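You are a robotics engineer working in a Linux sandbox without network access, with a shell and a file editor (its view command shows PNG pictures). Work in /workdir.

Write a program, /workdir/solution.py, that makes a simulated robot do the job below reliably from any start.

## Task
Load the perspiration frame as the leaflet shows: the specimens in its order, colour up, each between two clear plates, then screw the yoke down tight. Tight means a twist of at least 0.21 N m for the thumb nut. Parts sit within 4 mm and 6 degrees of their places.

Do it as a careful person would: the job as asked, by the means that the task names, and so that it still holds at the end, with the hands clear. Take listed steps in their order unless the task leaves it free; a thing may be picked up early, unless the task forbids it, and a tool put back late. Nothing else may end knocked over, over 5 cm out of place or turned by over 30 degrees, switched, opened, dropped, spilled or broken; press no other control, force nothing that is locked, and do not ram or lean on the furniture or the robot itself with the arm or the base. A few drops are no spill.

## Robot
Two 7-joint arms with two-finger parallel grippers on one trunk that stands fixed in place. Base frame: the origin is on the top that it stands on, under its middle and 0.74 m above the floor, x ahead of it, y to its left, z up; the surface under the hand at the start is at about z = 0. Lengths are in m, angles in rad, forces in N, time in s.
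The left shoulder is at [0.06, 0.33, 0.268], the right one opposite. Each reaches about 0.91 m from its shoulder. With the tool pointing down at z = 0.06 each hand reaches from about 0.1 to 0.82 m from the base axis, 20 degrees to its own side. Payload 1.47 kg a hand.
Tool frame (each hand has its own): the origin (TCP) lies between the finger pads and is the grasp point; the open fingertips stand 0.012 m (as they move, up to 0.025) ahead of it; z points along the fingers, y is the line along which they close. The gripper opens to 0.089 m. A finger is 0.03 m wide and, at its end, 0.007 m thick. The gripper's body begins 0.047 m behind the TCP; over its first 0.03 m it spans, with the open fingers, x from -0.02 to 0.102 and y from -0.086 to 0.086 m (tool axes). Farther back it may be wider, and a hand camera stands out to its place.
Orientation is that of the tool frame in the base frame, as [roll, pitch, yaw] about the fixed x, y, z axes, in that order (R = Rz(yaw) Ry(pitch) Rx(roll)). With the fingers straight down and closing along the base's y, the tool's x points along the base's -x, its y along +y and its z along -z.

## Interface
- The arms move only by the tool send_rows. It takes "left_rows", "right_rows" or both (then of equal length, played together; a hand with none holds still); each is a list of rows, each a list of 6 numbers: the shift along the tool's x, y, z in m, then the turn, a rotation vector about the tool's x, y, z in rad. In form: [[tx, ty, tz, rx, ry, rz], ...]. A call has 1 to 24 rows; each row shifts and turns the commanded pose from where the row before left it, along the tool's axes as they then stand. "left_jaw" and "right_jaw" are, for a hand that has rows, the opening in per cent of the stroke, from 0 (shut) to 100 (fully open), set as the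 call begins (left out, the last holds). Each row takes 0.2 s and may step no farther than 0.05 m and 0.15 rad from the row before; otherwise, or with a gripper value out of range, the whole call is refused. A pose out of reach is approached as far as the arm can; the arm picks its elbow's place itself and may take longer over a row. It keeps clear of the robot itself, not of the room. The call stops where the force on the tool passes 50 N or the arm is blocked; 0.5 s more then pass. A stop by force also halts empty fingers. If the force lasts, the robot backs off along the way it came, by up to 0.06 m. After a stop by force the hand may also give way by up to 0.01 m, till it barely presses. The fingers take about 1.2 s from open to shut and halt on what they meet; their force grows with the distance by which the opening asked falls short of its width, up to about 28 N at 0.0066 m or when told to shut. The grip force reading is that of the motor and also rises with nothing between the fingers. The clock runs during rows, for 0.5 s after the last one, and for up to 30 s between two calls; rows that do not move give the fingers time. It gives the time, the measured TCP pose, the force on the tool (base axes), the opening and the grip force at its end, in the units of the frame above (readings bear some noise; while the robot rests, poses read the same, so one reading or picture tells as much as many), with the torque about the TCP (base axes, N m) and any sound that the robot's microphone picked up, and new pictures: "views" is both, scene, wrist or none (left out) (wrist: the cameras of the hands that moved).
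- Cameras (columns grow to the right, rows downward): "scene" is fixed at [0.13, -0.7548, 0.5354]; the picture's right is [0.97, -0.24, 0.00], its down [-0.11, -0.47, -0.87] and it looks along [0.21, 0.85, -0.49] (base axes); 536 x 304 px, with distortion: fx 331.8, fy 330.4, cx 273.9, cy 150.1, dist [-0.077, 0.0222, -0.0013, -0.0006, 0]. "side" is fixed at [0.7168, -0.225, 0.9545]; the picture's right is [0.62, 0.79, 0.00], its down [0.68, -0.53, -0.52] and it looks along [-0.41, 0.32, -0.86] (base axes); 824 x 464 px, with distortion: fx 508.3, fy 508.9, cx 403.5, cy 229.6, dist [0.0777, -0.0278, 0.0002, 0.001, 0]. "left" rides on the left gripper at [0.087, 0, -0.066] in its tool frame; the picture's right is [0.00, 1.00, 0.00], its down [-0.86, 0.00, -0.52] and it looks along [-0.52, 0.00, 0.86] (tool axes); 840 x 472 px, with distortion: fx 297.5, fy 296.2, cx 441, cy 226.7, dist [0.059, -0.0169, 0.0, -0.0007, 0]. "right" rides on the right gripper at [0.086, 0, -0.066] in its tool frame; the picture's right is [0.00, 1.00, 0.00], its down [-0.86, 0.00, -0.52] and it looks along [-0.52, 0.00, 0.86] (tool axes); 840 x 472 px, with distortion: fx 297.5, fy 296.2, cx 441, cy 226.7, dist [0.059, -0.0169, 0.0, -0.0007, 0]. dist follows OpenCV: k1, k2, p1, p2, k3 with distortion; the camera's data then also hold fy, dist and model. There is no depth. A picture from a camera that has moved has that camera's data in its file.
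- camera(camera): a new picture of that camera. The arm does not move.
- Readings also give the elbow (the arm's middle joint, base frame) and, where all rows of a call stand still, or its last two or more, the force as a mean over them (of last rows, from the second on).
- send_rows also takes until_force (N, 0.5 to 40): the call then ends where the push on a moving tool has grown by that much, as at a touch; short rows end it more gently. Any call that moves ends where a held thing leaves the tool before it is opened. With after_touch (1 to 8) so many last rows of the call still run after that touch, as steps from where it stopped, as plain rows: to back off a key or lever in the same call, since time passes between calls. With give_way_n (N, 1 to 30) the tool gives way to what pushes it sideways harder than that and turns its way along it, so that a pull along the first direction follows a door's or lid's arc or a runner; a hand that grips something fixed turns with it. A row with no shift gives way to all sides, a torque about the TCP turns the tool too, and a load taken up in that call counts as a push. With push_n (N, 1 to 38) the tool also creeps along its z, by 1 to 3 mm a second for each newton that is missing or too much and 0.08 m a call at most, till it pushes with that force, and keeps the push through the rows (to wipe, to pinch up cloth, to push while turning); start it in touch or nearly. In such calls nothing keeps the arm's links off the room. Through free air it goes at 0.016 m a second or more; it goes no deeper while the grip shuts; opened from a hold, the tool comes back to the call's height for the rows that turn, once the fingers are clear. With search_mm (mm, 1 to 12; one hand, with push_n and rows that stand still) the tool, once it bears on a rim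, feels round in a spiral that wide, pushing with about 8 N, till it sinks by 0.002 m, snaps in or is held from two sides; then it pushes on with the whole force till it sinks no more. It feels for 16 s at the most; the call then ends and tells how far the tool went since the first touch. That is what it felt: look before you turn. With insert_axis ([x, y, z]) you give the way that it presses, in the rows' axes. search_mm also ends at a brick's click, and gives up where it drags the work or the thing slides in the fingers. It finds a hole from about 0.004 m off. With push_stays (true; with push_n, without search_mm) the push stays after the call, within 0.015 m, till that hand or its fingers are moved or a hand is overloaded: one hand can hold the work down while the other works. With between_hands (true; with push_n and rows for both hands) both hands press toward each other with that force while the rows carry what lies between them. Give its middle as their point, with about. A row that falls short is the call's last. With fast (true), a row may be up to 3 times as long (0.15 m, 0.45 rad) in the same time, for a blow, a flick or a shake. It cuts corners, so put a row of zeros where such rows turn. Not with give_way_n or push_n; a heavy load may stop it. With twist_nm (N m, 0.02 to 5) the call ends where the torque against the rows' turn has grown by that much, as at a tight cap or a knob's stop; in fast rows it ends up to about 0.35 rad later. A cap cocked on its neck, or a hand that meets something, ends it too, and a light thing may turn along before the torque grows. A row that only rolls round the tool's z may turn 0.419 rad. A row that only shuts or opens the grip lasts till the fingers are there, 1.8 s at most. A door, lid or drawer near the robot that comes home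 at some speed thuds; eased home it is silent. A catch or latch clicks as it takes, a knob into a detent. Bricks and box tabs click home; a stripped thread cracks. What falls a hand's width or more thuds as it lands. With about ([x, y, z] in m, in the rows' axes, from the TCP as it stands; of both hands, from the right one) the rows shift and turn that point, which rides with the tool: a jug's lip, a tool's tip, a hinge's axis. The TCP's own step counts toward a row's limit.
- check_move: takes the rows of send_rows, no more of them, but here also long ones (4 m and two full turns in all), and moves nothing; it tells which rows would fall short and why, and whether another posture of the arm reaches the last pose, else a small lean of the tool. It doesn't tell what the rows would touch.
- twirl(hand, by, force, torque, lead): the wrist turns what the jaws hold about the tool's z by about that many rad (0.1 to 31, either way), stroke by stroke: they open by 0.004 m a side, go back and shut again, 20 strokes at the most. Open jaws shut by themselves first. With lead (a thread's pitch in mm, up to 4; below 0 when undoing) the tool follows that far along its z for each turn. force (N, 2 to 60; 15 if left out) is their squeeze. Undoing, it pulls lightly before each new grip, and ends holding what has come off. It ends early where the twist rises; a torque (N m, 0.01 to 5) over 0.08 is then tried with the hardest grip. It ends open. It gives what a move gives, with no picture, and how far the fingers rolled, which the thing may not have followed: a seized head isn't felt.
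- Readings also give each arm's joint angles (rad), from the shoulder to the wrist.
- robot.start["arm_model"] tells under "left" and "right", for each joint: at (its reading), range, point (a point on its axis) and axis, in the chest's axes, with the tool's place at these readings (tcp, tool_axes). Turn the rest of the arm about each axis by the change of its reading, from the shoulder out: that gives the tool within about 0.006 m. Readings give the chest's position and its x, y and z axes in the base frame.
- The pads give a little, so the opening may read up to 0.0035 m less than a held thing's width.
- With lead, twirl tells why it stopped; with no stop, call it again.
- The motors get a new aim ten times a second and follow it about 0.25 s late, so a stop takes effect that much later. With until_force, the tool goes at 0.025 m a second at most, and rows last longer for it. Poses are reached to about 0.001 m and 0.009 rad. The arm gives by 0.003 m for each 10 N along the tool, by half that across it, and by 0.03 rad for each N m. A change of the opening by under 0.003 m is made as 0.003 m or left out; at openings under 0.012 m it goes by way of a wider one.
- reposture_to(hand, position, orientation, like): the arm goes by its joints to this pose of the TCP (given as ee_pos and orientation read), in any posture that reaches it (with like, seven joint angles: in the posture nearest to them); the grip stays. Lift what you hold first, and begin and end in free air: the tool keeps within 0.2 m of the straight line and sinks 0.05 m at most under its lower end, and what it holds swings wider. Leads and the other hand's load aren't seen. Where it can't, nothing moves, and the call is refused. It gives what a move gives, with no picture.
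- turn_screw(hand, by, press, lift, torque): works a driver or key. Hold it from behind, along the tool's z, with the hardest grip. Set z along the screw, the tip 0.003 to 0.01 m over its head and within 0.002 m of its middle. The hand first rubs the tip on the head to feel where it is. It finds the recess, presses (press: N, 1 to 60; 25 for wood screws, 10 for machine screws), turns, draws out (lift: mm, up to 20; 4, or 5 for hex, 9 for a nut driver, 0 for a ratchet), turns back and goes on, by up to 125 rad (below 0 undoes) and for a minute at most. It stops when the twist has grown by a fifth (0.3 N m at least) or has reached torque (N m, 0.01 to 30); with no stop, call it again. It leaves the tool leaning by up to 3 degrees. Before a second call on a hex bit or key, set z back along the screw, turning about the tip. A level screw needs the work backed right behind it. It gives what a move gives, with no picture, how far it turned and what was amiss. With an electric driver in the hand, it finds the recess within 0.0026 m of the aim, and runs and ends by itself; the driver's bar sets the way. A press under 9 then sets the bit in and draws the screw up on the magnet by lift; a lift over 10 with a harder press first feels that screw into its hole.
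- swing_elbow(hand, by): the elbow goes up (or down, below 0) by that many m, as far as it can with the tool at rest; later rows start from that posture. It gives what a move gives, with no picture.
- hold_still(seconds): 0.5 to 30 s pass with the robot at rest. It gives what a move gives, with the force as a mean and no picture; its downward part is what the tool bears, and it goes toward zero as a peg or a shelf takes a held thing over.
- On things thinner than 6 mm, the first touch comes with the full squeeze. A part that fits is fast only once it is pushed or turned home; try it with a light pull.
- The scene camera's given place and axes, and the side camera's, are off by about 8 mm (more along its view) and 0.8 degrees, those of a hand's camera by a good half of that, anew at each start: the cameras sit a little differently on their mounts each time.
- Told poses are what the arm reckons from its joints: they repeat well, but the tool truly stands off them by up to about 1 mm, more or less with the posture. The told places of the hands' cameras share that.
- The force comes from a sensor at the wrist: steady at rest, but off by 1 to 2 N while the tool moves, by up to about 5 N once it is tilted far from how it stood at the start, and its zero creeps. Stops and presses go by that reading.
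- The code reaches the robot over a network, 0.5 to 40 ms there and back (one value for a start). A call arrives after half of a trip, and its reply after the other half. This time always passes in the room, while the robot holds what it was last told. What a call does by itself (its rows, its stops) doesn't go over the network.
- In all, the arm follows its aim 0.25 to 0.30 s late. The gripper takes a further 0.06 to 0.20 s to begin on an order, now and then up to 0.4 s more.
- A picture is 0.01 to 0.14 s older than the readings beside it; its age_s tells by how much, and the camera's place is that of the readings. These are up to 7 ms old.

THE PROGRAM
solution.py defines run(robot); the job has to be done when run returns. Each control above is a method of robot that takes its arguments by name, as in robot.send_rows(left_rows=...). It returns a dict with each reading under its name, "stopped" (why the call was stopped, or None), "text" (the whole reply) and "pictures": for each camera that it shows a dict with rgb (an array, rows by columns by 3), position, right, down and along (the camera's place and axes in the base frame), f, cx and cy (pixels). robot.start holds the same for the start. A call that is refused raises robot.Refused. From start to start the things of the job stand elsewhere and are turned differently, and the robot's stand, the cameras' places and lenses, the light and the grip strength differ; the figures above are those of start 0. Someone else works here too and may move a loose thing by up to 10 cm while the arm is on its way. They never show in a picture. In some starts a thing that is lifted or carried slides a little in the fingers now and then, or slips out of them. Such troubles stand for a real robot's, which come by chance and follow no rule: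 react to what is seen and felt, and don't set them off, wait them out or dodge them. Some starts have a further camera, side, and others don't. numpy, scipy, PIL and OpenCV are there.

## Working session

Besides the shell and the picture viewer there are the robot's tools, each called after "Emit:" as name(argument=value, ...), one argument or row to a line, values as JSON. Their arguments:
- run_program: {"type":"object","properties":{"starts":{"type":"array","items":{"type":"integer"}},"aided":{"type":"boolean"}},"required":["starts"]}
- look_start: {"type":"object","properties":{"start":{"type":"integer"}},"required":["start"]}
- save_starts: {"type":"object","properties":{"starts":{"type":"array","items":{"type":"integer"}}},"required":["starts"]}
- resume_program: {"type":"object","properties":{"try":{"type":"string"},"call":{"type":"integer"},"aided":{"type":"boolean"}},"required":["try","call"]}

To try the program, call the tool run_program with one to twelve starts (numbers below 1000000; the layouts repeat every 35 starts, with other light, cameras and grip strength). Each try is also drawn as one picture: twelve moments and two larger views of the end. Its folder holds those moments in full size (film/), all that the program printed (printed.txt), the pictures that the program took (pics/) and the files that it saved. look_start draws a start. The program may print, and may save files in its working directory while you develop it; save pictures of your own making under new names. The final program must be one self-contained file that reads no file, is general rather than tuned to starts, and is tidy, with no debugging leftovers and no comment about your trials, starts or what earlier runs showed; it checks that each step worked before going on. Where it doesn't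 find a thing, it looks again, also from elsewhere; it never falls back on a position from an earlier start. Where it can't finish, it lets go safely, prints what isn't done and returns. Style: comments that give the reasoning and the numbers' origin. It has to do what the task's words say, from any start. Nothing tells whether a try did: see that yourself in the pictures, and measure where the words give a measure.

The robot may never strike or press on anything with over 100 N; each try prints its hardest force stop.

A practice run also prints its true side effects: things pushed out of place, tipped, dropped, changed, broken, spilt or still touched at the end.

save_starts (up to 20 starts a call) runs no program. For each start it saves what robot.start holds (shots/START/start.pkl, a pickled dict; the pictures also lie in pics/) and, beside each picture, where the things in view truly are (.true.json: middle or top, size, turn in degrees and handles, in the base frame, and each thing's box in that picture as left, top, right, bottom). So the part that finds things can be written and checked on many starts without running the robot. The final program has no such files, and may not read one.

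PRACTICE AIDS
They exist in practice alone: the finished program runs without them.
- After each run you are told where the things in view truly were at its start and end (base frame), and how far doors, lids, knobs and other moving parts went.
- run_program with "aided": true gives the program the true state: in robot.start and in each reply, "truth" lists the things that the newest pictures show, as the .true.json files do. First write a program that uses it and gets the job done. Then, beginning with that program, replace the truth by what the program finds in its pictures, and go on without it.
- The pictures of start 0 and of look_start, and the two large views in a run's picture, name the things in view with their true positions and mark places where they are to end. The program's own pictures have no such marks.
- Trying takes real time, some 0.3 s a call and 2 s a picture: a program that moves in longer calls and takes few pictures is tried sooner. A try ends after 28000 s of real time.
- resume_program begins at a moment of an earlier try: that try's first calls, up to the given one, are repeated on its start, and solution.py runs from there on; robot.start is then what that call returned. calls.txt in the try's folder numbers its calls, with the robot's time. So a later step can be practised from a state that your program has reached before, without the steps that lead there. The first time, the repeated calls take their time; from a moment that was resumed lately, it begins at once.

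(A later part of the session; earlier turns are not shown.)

Emit:
run_program(
  starts=[200,201,202,203,204,205,206,207,208,209,210,211],
  aided=false,
)

```text
start 200: the program ran to its end; ended at 1302 s after 681 calls; force stops 0; side effects: none; picture: runs/058_start200/film.png
truly, at the start (base frame, m): frame base middle [0.288, 0.217, 0.045], turned -86.0 degrees; acrylic plate middle [0.205, 0.388, 0.015], turned 6.0 degrees; webbing specimen middle [0.181, -0.134, 0.013], turned -20.0 degrees; acrylic plate middle [0.196, 0.478, 0.015], turned 6.0 degrees; webbing specimen middle [0.23, 0.003, 0.013], turned -20.0 degrees; acrylic plate middle [0.187, 0.568, 0.015], turned 6.0 degrees; webbing specimen middle [0.156, -0.203, 0.013], turned -20.0 degrees; acrylic plate middle [0.442, 0.514, 0.015], turned -8.0 degrees; webbing specimen middle [0.205, -0.065, 0.013], turned -20.0 degrees; acrylic plate middle [0.455, 0.603, 0.015], turned -8.0 degrees; pressure plate middle [0.429, 0.425, 0.023], turned -8.0 degrees; yoke bar middle [0.441, 0.131, 0.004], turned 118.0 degrees; thumb nut middle [0.454, 0.253, 0.008], turned -33.0 degrees; thumb nut middle [0.4, -0.136, 0.008], turned 77.0 degrees; leaflet middle [0.643, 0.129, 0.133], turned -86.0 degrees; plate rest middle [0.442, 0.514, 0.006], turned -98.0 degrees
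truly, at the end (base frame, m): frame base middle [0.287, 0.217, 0.045], turned -86.0 degrees; acrylic plate middle [0.288, 0.217, 0.039], turned 94.0 degrees; webbing specimen middle [0.288, 0.218, 0.02], turned 94.0 degrees; acrylic plate middle [0.288, 0.219, 0.031], turned -87.0 degrees; webbing specimen middle [0.288, 0.218, 0.028], turned 94.0 degrees; acrylic plate middle [0.288, 0.218, 0.024], turned -86.0 degrees; webbing specimen middle [0.287, 0.219, 0.035], turned -86.0 degrees; acrylic plate middle [0.286, 0.218, 0.016], turned -86.0 degrees; webbing specimen middle [0.288, 0.219, 0.042], turned -86.0 degrees; acrylic plate middle [0.288, 0.217, 0.046], turned -86.0 degrees; pressure plate middle [0.288, 0.219, 0.06], turned -86.0 degrees; yoke bar middle [0.287, 0.218, 0.074], turned 94.0 degrees; thumb nut middle [0.283, 0.28, 0.086], turned -92.0 degrees; thumb nut middle [0.291, 0.155, 0.086], turned -81.0 degrees; plate rest middle [0.442, 0.514, 0.006], turned -98.0 degrees; plate rest middle [0.196, 0.478, 0.006], turned -84.0 degrees

start 201: the program ran to its end; ended at 1834 s after 1044 calls; force stops 0; side effects: none; picture: runs/058_start201/film.png
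truly, at the start (base frame, m): frame base middle [0.222, 0.264, 0.045], turned 145.0 degrees; acrylic plate middle [0.095, 0.454, 0.015], turned -24.0 degrees; webbing specimen middle [0.184, -0.058, 0.013], turned -13.0 degrees; acrylic plate middle [0.132, 0.536, 0.015], turned -24.0 degrees; webbing specimen middle [0.217, 0.084, 0.013], turned -13.0 degrees; acrylic plate middle [0.169, 0.618, 0.015], turned -24.0 degrees; webbing specimen middle [0.167, -0.13, 0.013], turned -13.0 degrees; acrylic plate middle [0.422, 0.498, 0.015], turned -4.0 degrees; webbing specimen middle [0.201, 0.013, 0.013], turned -13.0 degrees; acrylic plate middle [0.428, 0.588, 0.015], turned -4.0 degrees; pressure plate middle [0.397, 0.407, 0.023], turned 5.0 degrees; yoke bar middle [0.382, -0.034, 0.004], turned -172.0 degrees; thumb nut middle [0.373, 0.169, 0.008], turned -136.0 degrees; thumb nut middle [0.413, -0.161, 0.008], turned 140.0 degrees; leaflet middle [0.606, 0.131, 0.133], turned -90.0 degrees; plate rest middle [0.422, 0.498, 0.006], turned -94.0 degrees
truly, at the end (base frame, m): frame base middle [0.349, 0.268, 0.045], turned 180.0 degrees; acrylic plate middle [0.348, 0.268, 0.046], turned -180.0 degrees; webbing specimen middle [0.349, 0.269, 0.02], turned 0.0 degrees; acrylic plate middle [0.348, 0.268, 0.039], turned 180.0 degrees; webbing specimen middle [0.349, 0.269, 0.028], turned 0.0 degrees; acrylic plate middle [0.348, 0.269, 0.031], turned 0.0 degrees; webbing specimen middle [0.349, 0.269, 0.035], turned 0.0 degrees; acrylic plate middle [0.348, 0.269, 0.024], turned 0.0 degrees; webbing specimen middle [0.349, 0.268, 0.042], turned 0.0 degrees; acrylic plate middle [0.35, 0.268, 0.016], turned 180.0 degrees; pressure plate middle [0.349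, 0.268, 0.06], turned 0.0 degrees; yoke bar middle [0.35, 0.268, 0.074], turned 180.0 degrees; thumb nut middle [0.286, 0.268, 0.087], turned -79.0 degrees; thumb nut middle [0.411, 0.268, 0.086], turned -93.0 degrees; plate rest middle [0.423, 0.496, 0.006], turned -94.0 degrees; plate rest middle [0.131, 0.535, 0.006], turned -114.0 degrees
the clear plate has slipped out of the fingers; looking again
the clear plate has slipped out of the fingers; looking again
the clear plate is out of reach; looking again
the clear plate has slipped out of the fingers; looking again
the clear plate has slipped out of the fingers; looking again

start 202: the program ran to its end; ended at 1392 s after 710 calls; force stops 0; side effects: none; picture: runs/058_start202/film.png
truly, at the start (base frame, m): frame base middle [0.295, 0.119, 0.045], turned -94.0 degrees; acrylic plate middle [0.227, 0.32, 0.015], turned 16.0 degrees; webbing specimen middle [0.233, -0.194, 0.013], turned -10.0 degrees; acrylic plate middle [0.203, 0.407, 0.015], turned 16.0 degrees; webbing specimen middle [0.258, -0.05, 0.013], turned -10.0 degrees; acrylic plate middle [0.179, 0.494, 0.015], turned 16.0 degrees; webbing specimen middle [0.221, -0.266, 0.013], turned -10.0 degrees; acrylic plate middle [0.461, 0.407, 0.015], turned -17.0 degrees; webbing specimen middle [0.246, -0.122, 0.013], turned -10.0 degrees; acrylic plate middle [0.487, 0.493, 0.015], turned -17.0 degrees; pressure plate middle [0.434, 0.321, 0.023], turned -17.0 degrees; yoke bar middle [0.453, 0.204, 0.004], turned -158.0 degrees; thumb nut middle [0.188, 0.097, 0.008], turned 41.0 degrees; thumb nut middle [0.467, -0.05, 0.008], turned 117.0 degrees; leaflet middle [0.64, -0.088, 0.133], turned -87.0 degrees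; plate rest middle [0.461, 0.407, 0.006], turned -107.0 degrees
truly, at the end (base frame, m): frame base middle [0.295, 0.119, 0.045], turned -94.0 degrees; acrylic plate middle [0.295, 0.119, 0.031], turned 86.0 degrees; acrylic plate middle [0.295, 0.119, 0.046], turned -94.0 degrees; webbing specimen middle [0.294, 0.119, 0.028], turned 86.0 degrees; acrylic plate middle [0.295, 0.119, 0.039], turned -94.0 degrees; acrylic plate middle [0.295, 0.119, 0.024], turned -93.0 degrees; webbing specimen middle [0.295, 0.118, 0.042], turned 87.0 degrees; acrylic plate middle [0.294, 0.119, 0.016], turned -93.0 degrees; pressure plate middle [0.294, 0.12, 0.06], turned -94.0 degrees; yoke bar middle [0.295, 0.12, 0.074], turned -93.0 degrees; thumb nut middle [0.291, 0.057, 0.087], turned -80.0 degrees; thumb nut middle [0.298, 0.182, 0.086], turned 112.0 degrees
the clear plate has slipped out of the fingers; looking again

start 203: the program ran to its end; ended at 1479 s after 722 calls; force stops 0; side effects: none; picture: runs/058_start203/film.png
truly, at the start (base frame, m): frame base middle [0.171, 0.157, 0.045], turned -173.0 degrees; acrylic plate middle [0.296, 0.314, 0.015], turned 6.0 degrees; webbing specimen middle [0.274, -0.159, 0.013], turned 13.0 degrees; acrylic plate middle [0.287, 0.403, 0.015], turned 6.0 degrees; webbing specimen middle [0.241, -0.017, 0.013], turned 13.0 degrees; acrylic plate middle [0.278, 0.493, 0.015], turned 6.0 degrees; webbing specimen middle [0.29, -0.23, 0.013], turned 13.0 degrees; acrylic plate middle [0.448, 0.424, 0.015], turned 0.0 degrees; webbing specimen middle [0.257, -0.088, 0.013], turned 13.0 degrees; acrylic plate middle [0.449, 0.514, 0.015], turned 0.0 degrees; pressure plate middle [0.441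, 0.322, 0.023], turned 30.0 degrees; yoke bar middle [0.428, 0.116, 0.004], turned -53.0 degrees; thumb nut middle [0.401, -0.109, 0.008], turned 146.0 degrees; thumb nut middle [0.472, -0.066, 0.008], turned 31.0 degrees; plate rest middle [0.448, 0.424, 0.006], turned -90.0 degrees; plate rest middle [0.287, 0.403, 0.006], turned -84.0 degrees
truly, at the end (base frame, m): frame base middle [0.205, 0.139, 0.045], turned -156.0 degrees; acrylic plate middle [0.204, 0.139, 0.039], turned 25.0 degrees; webbing specimen middle [0.206, 0.138, 0.02], turned 24.0 degrees; acrylic plate middle [0.204, 0.138, 0.046], turned 24.0 degrees; webbing specimen middle [0.206, 0.138, 0.028], turned 25.0 degrees; acrylic plate middle [0.205, 0.138, 0.031], turned 24.0 degrees; webbing specimen middle [0.206, 0.138, 0.035], turned 25.0 degrees; acrylic plate middle [0.206, 0.138, 0.024], turned 24.0 degrees; webbing specimen middle [0.205, 0.137, 0.042], turned 25.0 degrees; acrylic plate middle [0.205, 0.138, 0.016], turned 25.0 degrees; pressure plate middle [0.204, 0.138, 0.06], turned 25.0 degrees; yoke bar middle [0.205, 0.138, 0.074], turned 25.0 degrees; thumb nut middle [0.262, 0.164, 0.086], turned -41.0 degrees; thumb nut middle [0.148, 0.113, 0.086], turned -125.0 degrees

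start 204: the program ran to its end; ended at 1249 s after 657 calls; force stops 0; side effects: none; picture: runs/058_start204/film.png
truly, at the start (base frame, m): frame base middle [0.186, 0.191, 0.045], turned 121.0 degrees; acrylic plate middle [0.287, 0.392, 0.015], turned 1.0 degrees; webbing specimen middle [0.246, -0.118, 0.013], turned -5.0 degrees; acrylic plate middle [0.285, 0.482, 0.015], turned 1.0 degrees; webbing specimen middle [0.257, 0.028, 0.013], turned -5.0 degrees; acrylic plate middle [0.283, 0.572, 0.015], turned 1.0 degrees; webbing specimen middle [0.24, -0.191, 0.013], turned -5.0 degrees; acrylic plate middle [0.434, 0.439, 0.015], turned 7.0 degrees; webbing specimen middle [0.252, -0.045, 0.013], turned -5.0 degrees; acrylic plate middle [0.423, 0.528, 0.015], turned 7.0 degrees; pressure plate middle [0.444, 0.35, 0.023], turned 7.0 degrees; yoke bar middle [0.111, -0.12, 0.004], turned -59.0 degrees; thumb nut middle [0.384, 0.106, 0.008], turned 106.0 degrees; thumb nut middle [0.466, 0.138, 0.008], turned -130.0 degrees; leaflet middle [0.654, 0.131, 0.133], turned -88.0 degrees; plate rest middle [0.285, 0.482, 0.006], turned -89.0 degrees
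truly, at the end (base frame, m): frame base middle [0.326, 0.215, 0.045], turned 179.0 degrees; acrylic plate middle [0.326, 0.214, 0.046], turned 179.0 degrees; webbing specimen middle [0.327, 0.214, 0.02], turned -1.0 degrees; acrylic plate middle [0.326, 0.214, 0.039], turned 0.0 degrees; webbing specimen middle [0.327, 0.214, 0.028], turned 0.0 degrees; acrylic plate middle [0.325, 0.214, 0.031], turned 0.0 degrees; webbing specimen middle [0.326, 0.214, 0.035], turned -1.0 degrees; acrylic plate middle [0.327, 0.214, 0.024], turned 0.0 degrees; webbing specimen middle [0.326, 0.214, 0.042], turned -1.0 degrees; acrylic plate middle [0.326, 0.216, 0.016], turned -1.0 degrees; pressure plate middle [0.325, 0.214, 0.06], turned -1.0 degrees; yoke bar middle [0.325, 0.215, 0.074], turned 0.0 degrees; thumb nut middle [0.388, 0.214, 0.086], turned -61.0 degrees; thumb nut middle [0.263, 0.216, 0.086], turned -172.0 degrees; plate rest middle [0.287, 0.48, 0.006], turned -89.0 degrees; plate rest middle [0.434, 0.439, 0.006], turned -83.0 degrees
the clear plate has slipped out of the fingers; looking again

start 205: the program ran to its end; ended at 1370 s after 708 calls; force stops 0; side effects: none; picture: runs/058_start205/film.png
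truly, at the start (base frame, m): frame base middle [0.307, 0.111, 0.045], turned 118.0 degrees; acrylic plate middle [0.265, 0.322, 0.015], turned 14.0 degrees; webbing specimen middle [0.28, -0.222, 0.013], turned -5.0 degrees; acrylic plate middle [0.244, 0.41, 0.015], turned 14.0 degrees; webbing specimen middle [0.292, -0.077, 0.013], turned -5.0 degrees; acrylic plate middle [0.223, 0.497, 0.015], turned 14.0 degrees; webbing specimen middle [0.274, -0.295, 0.013], turned -5.0 degrees; acrylic plate middle [0.44, 0.412, 0.015], turned -6.0 degrees; webbing specimen middle [0.286, -0.149, 0.013], turned -5.0 degrees; acrylic plate middle [0.45, 0.502, 0.015], turned -6.0 degrees; pressure plate middle [0.431, 0.332, 0.023], turned -10.0 degrees; yoke bar middle [0.432, -0.104, 0.004], turned -100.0 degrees; thumb nut middle [0.401, -0.334, 0.008], turned -136.0 degrees; thumb nut middle [0.119, 0.048, 0.008], turned -2.0 degrees; plate rest middle [0.283, -0.186, 0.006], turned -95.0 degrees; plate rest middle [0.44, 0.412, 0.006], turned -96.0 degrees
truly, at the end (base frame, m): frame base middle [0.307, 0.111, 0.045], turned 117.0 degrees; acrylic plate middle [0.308, 0.112, 0.031], turned -64.0 degrees; webbing specimen middle [0.307, 0.111, 0.02], turned 118.0 degrees; acrylic plate middle [0.308, 0.111, 0.046], turned 117.0 degrees; webbing specimen middle [0.308, 0.111, 0.028], turned 117.0 degrees; acrylic plate middle [0.308, 0.111, 0.039], turned -62.0 degrees; webbing specimen middle [0.308, 0.112, 0.035], turned 117.0 degrees; acrylic plate middle [0.307, 0.111, 0.024], turned -62.0 degrees; webbing specimen middle [0.308, 0.111, 0.042], turned -62.0 degrees; acrylic plate middle [0.307, 0.111, 0.016], turned -62.0 degrees; pressure plate middle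 [0.307, 0.112, 0.06], turned -63.0 degrees; yoke bar middle [0.307, 0.112, 0.074], turned 117.0 degrees; thumb nut middle [0.336, 0.056, 0.086], turned 157.0 degrees; thumb nut middle [0.279, 0.167, 0.087], turned -24.0 degrees
the clear plate has slipped out of the fingers; looking again
the yellow specimen has slipped out of the fingers; looking again

start 206: the program ran to its end; ended at 1349 s after 737 calls; force stops 0; side effects: none; picture: runs/058_start206/film.png
truly, at the start (base frame, m): frame base middle [0.273, 0.102, 0.045], turned 42.0 degrees; acrylic plate middle [0.27, 0.322, 0.015], turned -16.0 degrees; webbing specimen middle [0.269, -0.216, 0.013], turned -8.0 degrees; acrylic plate middle [0.295, 0.409, 0.015], turned -16.0 degrees; webbing specimen middle [0.29, -0.072, 0.013], turned -8.0 degrees; acrylic plate middle [0.319, 0.495, 0.015], turned -16.0 degrees; webbing specimen middle [0.258, -0.288, 0.013], turned -8.0 degrees; acrylic plate middle [0.472, 0.393, 0.015], turned -13.0 degrees; webbing specimen middle [0.279, -0.144, 0.013], turned -8.0 degrees; acrylic plate middle [0.493, 0.48, 0.015], turned -13.0 degrees; pressure plate middle [0.451, 0.305, 0.023], turned -13.0 degrees; yoke bar middle [0.409, -0.244, 0.004], turned 93.0 degrees; thumb nut middle [0.407, 0.157, 0.008], turned 20.0 degrees; thumb nut middle [0.455, -0.109, 0.008], turned -178.0 degrees; leaflet middle [0.624, -0.046, 0.133], turned -90.0 degrees; plate rest middle [0.295, 0.409, 0.006], turned -106.0 degrees
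truly, at the end (base frame, m): frame base middle [0.273, 0.102, 0.045], turned 42.0 degrees; acrylic plate middle [0.273, 0.101, 0.046], turned 42.0 degrees; webbing specimen middle [0.274, 0.101, 0.02], turned 42.0 degrees; acrylic plate middle [0.273, 0.102, 0.039], turned -137.0 degrees; webbing specimen middle [0.274, 0.101, 0.028], turned 42.0 degrees; acrylic plate middle [0.273, 0.102, 0.031], turned -137.0 degrees; acrylic plate middle [0.274, 0.102, 0.024], turned -138.0 degrees; webbing specimen middle [0.274, 0.101, 0.042], turned 42.0 degrees; acrylic plate middle [0.274, 0.102, 0.016], turned -138.0 degrees; pressure plate middle [0.274, 0.102, 0.06], turned -138.0 degrees; yoke bar middle [0.272, 0.102, 0.075], turned -138.0 degrees; thumb nut middle [0.319, 0.144, 0.086], turned -148.0 degrees; thumb nut middle [0.226, 0.06, 0.087], turned 3.0 degrees

start 207: the program ran to its end; ended at 1487 s after 777 calls; force stops 0; side effects: none; picture: runs/058_start207/film.png
truly, at the start (base frame, m): frame base middle [0.24, -0.21, 0.045], turned 155.0 degrees; acrylic plate middle [0.215, 0.003, 0.015], turned 23.0 degrees; webbing specimen middle [0.218, -0.541, 0.013], turned -8.0 degrees; acrylic plate middle [0.18, 0.086, 0.015], turned 23.0 degrees; webbing specimen middle [0.239, -0.396, 0.013], turned -8.0 degrees; acrylic plate middle [0.145, 0.169, 0.015], turned 23.0 degrees; webbing specimen middle [0.208, -0.613, 0.013], turned -8.0 degrees; acrylic plate middle [0.466, 0.106, 0.015], turned 13.0 degrees; webbing specimen middle [0.229, -0.468, 0.013], turned -8.0 degrees; acrylic plate middle [0.446, 0.193, 0.015], turned 13.0 degrees; pressure plate middle [0.487, 0.018, 0.023], turned 13.0 degrees; yoke bar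 middle [0.444, -0.401, 0.004], turned -56.0 degrees; thumb nut middle [0.528, -0.564, 0.008], turned -26.0 degrees; thumb nut middle [0.47, -0.26, 0.008], turned -145.0 degrees; plate rest middle [0.466, 0.106, 0.006], turned -77.0 degrees; plate rest middle [0.18, 0.086, 0.006], turned -67.0 degrees
truly, at the end (base frame, m): frame base middle [0.273, -0.196, 0.045], turned 135.0 degrees; acrylic plate middle [0.274, -0.196, 0.031], turned -44.0 degrees; webbing specimen middle [0.272, -0.196, 0.02], turned -44.0 degrees; acrylic plate middle [0.273, -0.197, 0.024], turned -45.0 degrees; webbing specimen middle [0.271, -0.198, 0.028], turned 136.0 degrees; acrylic plate middle [0.273, -0.196, 0.046], turned -44.0 degrees; webbing specimen middle [0.273, -0.196, 0.035], turned -45.0 degrees; acrylic plate middle [0.272, -0.197, 0.016], turned -45.0 degrees; webbing specimen middle [0.274, -0.196, 0.042], turned 136.0 degrees; acrylic plate middle [0.273, -0.197, 0.039], turned -45.0 degrees; pressure plate middle [0.273, -0.196, 0.06], turned 135.0 degrees; yoke bar middle [0.274, -0.196, 0.074], turned -44.0 degrees; thumb nut middle [0.317, -0.24, 0.086], turned 117.0 degrees; thumb nut middle [0.228, -0.152, 0.086], turned -97.0 degrees; plate rest middle [0.224, -0.505, 0.006], turned -98.0 degrees
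the red specimen has slipped out of the fingers; looking again

start 208: the program ran to its end; ended at 1422 s after 694 calls; force stops 0; side effects: none; picture: runs/058_start208/film.png
truly, at the start (base frame, m): frame base middle [0.383, 0.15, 0.045], turned -179.0 degrees; acrylic plate middle [0.253, 0.347, 0.015], turned -6.0 degrees; webbing specimen middle [0.312, -0.155, 0.013], turned -1.0 degrees; acrylic plate middle [0.263, 0.437, 0.015], turned -6.0 degrees; webbing specimen middle [0.314, -0.009, 0.013], turned -1.0 degrees; acrylic plate middle [0.273, 0.526, 0.015], turned -6.0 degrees; webbing specimen middle [0.311, -0.228, 0.013], turned -1.0 degrees; acrylic plate middle [0.459, 0.391, 0.015], turned -7.0 degrees; webbing specimen middle [0.313, -0.082, 0.013], turned -1.0 degrees; acrylic plate middle [0.47, 0.481, 0.015], turned -7.0 degrees; pressure plate middle [0.447, 0.302, 0.023], turned -7.0 degrees; yoke bar middle [0.115, 0.151, 0.004], turned 92.0 degrees; thumb nut middle [0.428, 0.05, 0.008], turned -48.0 degrees; thumb nut middle [0.4, -0.231, 0.008], turned 18.0 degrees; plate rest middle [0.459, 0.391, 0.006], turned -97.0 degrees; plate rest middle [0.263, 0.437, 0.006], turned -96.0 degrees
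truly, at the end (base frame, m): frame base middle [0.383, 0.15, 0.045], turned -179.0 degrees; acrylic plate middle [0.383, 0.15, 0.046], turned 1.0 degrees; webbing specimen middle [0.384, 0.148, 0.02], turned -179.0 degrees; acrylic plate middle [0.384, 0.15, 0.039], turned 1.0 degrees; webbing specimen middle [0.383, 0.15, 0.028], turned 0.0 degrees; acrylic plate middle [0.384, 0.15, 0.031], turned -180.0 degrees; webbing specimen middle [0.383, 0.149, 0.035], turned 1.0 degrees; acrylic plate middle [0.384, 0.149, 0.024], turned 0.0 degrees; webbing specimen middle [0.385, 0.15, 0.042], turned -179.0 degrees; acrylic plate middle [0.384, 0.149, 0.016], turned 1.0 degrees; pressure plate middle [0.384, 0.151, 0.06], turned 1.0 degrees; yoke bar middle [0.384, 0.149, 0.074], turned 1.0 degrees; thumb nut middle [0.445, 0.151, 0.086], turned -81.0 degrees; thumb nut middle [0.32, 0.149, 0.086], turned 10.0 degrees; plate rest middle [0.263, 0.437, 0.006], turned -96.0 degrees
the clear plate has slipped out of the fingers; looking again

start 209: the program ran to its end; ended at 1318 s after 647 calls; force stops 0; side effects: none; picture: runs/058_start209/film.png
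truly, at the start (base frame, m): frame base middle [0.386, -0.205, 0.045], turned 178.0 degrees; acrylic plate middle [0.169, -0.068, 0.015], turned -12.0 degrees; webbing specimen middle [0.235, -0.555, 0.013], turned 4.0 degrees; acrylic plate middle [0.188, 0.019, 0.015], turned -12.0 degrees; webbing specimen middle [0.224, -0.409, 0.013], turned 4.0 degrees; acrylic plate middle [0.207, 0.107, 0.015], turned -12.0 degrees; webbing specimen middle [0.24, -0.628, 0.013], turned 4.0 degrees; acrylic plate middle [0.464, 0.111, 0.015], turned 0.0 degrees; webbing specimen middle [0.229, -0.482, 0.013], turned 4.0 degrees; acrylic plate middle [0.463, 0.201, 0.015], turned 0.0 degrees; pressure plate middle [0.464, 0.021, 0.023], turned 0.0 degrees; yoke bar middle [0.393, -0.444, 0.004], turned -99.0 degrees; thumb nut middle [0.324, -0.315, 0.008], turned -51.0 degrees; thumb nut middle [0.368, -0.566, 0.008], turned 171.0 degrees; plate rest middle [0.464, 0.111, 0.006], turned -90.0 degrees; plate rest middle [0.188, 0.019, 0.006], turned -102.0 degrees
truly, at the end (base frame, m): frame base middle [0.386, -0.205, 0.045], turned 178.0 degrees; acrylic plate middle [0.386, -0.205, 0.039], turned 178.0 degrees; webbing specimen middle [0.387, -0.207, 0.02], turned 178.0 degrees; acrylic plate middle [0.387, -0.206, 0.024], turned 178.0 degrees; webbing specimen middle [0.386, -0.206, 0.028], turned -2.0 degrees; acrylic plate middle [0.387, -0.205, 0.016], turned 177.0 degrees; webbing specimen middle [0.387, -0.205, 0.035], turned 178.0 degrees; acrylic plate middle [0.386, -0.205, 0.031], turned -2.0 degrees; webbing specimen middle [0.386, -0.205, 0.042], turned -2.0 degrees; acrylic plate middle [0.386, -0.205, 0.046], turned -2.0 degrees; pressure plate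 middle [0.386, -0.205, 0.059], turned -2.0 degrees; yoke bar middle [0.387, -0.205, 0.074], turned -3.0 degrees; thumb nut middle [0.449, -0.208, 0.086], turned -153.0 degrees; thumb nut middle [0.324, -0.203, 0.086], turned 167.0 degrees; plate rest middle [0.232, -0.519, 0.006], turned -86.0 degrees
the blue specimen has slipped out of the fingers; looking again

start 210: the program ran to its end; ended at 1471 s after 753 calls; force stops 0; side effects: none; picture: runs/058_start210/film.png
truly, at the start (base frame, m): frame base middle [0.297, 0.099, 0.045], turned -125.0 degrees; acrylic plate middle [0.26, 0.269, 0.015], turned 20.0 degrees; webbing specimen middle [0.263, -0.204, 0.013], turned -1.0 degrees; acrylic plate middle [0.228, 0.354, 0.015], turned 20.0 degrees; webbing specimen middle [0.266, -0.058, 0.013], turned -1.0 degrees; acrylic plate middle [0.197, 0.438, 0.015], turned 20.0 degrees; webbing specimen middle [0.262, -0.277, 0.013], turned -1.0 degrees; acrylic plate middle [0.459, 0.398, 0.015], turned 13.0 degrees; webbing specimen middle [0.265, -0.131, 0.013], turned -1.0 degrees; acrylic plate middle [0.438, 0.485, 0.015], turned 13.0 degrees; pressure plate middle [0.479, 0.31, 0.023], turned 13.0 degrees; yoke bar middle [0.449, -0.105, 0.004], turned -62.0 degrees; thumb nut middle [0.404, -0.258, 0.008], turned 9.0 degrees; thumb nut middle [0.443, 0.128, 0.008], turned -60.0 degrees; leaflet middle [0.66, 0.014, 0.133], turned -91.0 degrees; plate rest middle [0.459, 0.398, 0.006], turned -77.0 degrees
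truly, at the end (base frame, m): frame base middle [0.297, 0.099, 0.045], turned -125.0 degrees; acrylic plate middle [0.296, 0.099, 0.031], turned 55.0 degrees; webbing specimen middle [0.297, 0.099, 0.02], turned 54.0 degrees; acrylic plate middle [0.297, 0.098, 0.046], turned -125.0 degrees; webbing specimen middle [0.296, 0.099, 0.028], turned 54.0 degrees; acrylic plate middle [0.297, 0.098, 0.039], turned -125.0 degrees; webbing specimen middle [0.298, 0.099, 0.035], turned 55.0 degrees; acrylic plate middle [0.297, 0.099, 0.024], turned -126.0 degrees; webbing specimen middle [0.298, 0.098, 0.042], turned 55.0 degrees; acrylic plate middle [0.297, 0.099, 0.016], turned -126.0 degrees; pressure plate middle [0.297, 0.099, 0.06], turned -126.0 degrees; yoke bar middle [0.298, 0.099, 0.074], turned -125.0 degrees; thumb nut middle [0.261, 0.048, 0.087], turned -86.0 degrees; thumb nut middle [0.333, 0.15, 0.086], turned -47.0 degrees

start 211: the program ran to its end; ended at 1366 s after 686 calls; force stops 0; side effects: none; picture: runs/058_start211/film.png
truly, at the start (base frame, m): frame base middle [0.188, -0.008, 0.045], turned 87.0 degrees; acrylic plate middle [0.213, 0.177, 0.015], turned -3.0 degrees; webbing specimen middle [0.296, -0.299, 0.013], turned -22.0 degrees; acrylic plate middle [0.217, 0.267, 0.015], turned -3.0 degrees; webbing specimen middle [0.35, -0.163, 0.013], turned -22.0 degrees; acrylic plate middle [0.221, 0.357, 0.015], turned -3.0 degrees; webbing specimen middle [0.269, -0.366, 0.013], turned -22.0 degrees; acrylic plate middle [0.464, 0.308, 0.015], turned -7.0 degrees; webbing specimen middle [0.323, -0.231, 0.013], turned -22.0 degrees; acrylic plate middle [0.475, 0.397, 0.015], turned -7.0 degrees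; pressure plate middle [0.453, 0.219, 0.023], turned -7.0 degrees; yoke bar middle [0.327, 0.045, 0.004], turned 37.0 degrees; thumb nut middle [0.472, -0.193, 0.008], turned 40.0 degrees; thumb nut middle [0.446, -0.045, 0.008], turned -6.0 degrees; leaflet middle [0.643, -0.036, 0.133], turned -89.0 degrees; plate rest middle [0.31, -0.265, 0.006], turned -112.0 degrees
truly, at the end (base frame, m): frame base middle [0.188, -0.008, 0.045], turned 87.0 degrees; acrylic plate middle [0.189, -0.008, 0.031], turned -93.0 degrees; webbing specimen middle [0.189, -0.009, 0.02], turned 87.0 degrees; acrylic plate middle [0.188, -0.008, 0.039], turned -93.0 degrees; webbing specimen middle [0.189, -0.008, 0.028], turned -93.0 degrees; acrylic plate middle [0.189, -0.008, 0.046], turned -93.0 degrees; webbing specimen middle [0.189, -0.008, 0.035], turned -93.0 degrees; acrylic plate middle [0.189, -0.008, 0.024], turned -93.0 degrees; webbing specimen middle [0.189, -0.008, 0.042], turned 87.0 degrees; acrylic plate middle [0.188, -0.008, 0.016], turned -93.0 degrees; pressure plate middle [0.189, -0.007, 0.059], turned -93.0 degrees; yoke bar middle [0.189, -0.007, 0.074], turned 86.0 degrees; thumb nut middle [0.185, -0.07, 0.086], turned -163.0 degrees; thumb nut middle [0.192, 0.055, 0.086], turned -50.0 degrees
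```

```bash
cd /workdir && ls runs/058_start202 runs/058_start202/film && grep -n "twirl" runs/058_start202/calls.txt | tail -8 | cut -c1-330; tail -5 runs/058_start202/calls.txt | cut -c1-200
```

```text
runs/058_start202:
calls.txt
film
film.png
pics
printed.txt
solution.py

runs/058_start202/film:
00_0s.png
01_46s.png
02_101s.png
03_147s.png
04_205s.png
05_317s.png
06_442s.png
07_682s.png
08_801s.png
09_942s.png
10_1233s.png
11_1392s.png
642:642 1163.7 s twirl
651:651 1233.5 s twirl
660:660 1254.5 s twirl
669:669 1280.1 s twirl
677:677 1298.2 s twirl
686:686 1322.8 s twirl
694:694 1350.2 s twirl
703:703 1380.3 s twirl
706 1382.7 s send_rows
707 1384.3 s send_rows
708 1385.0 s check_move
709 1390.5 s send_rows
710 1391.5 s send_rows
```

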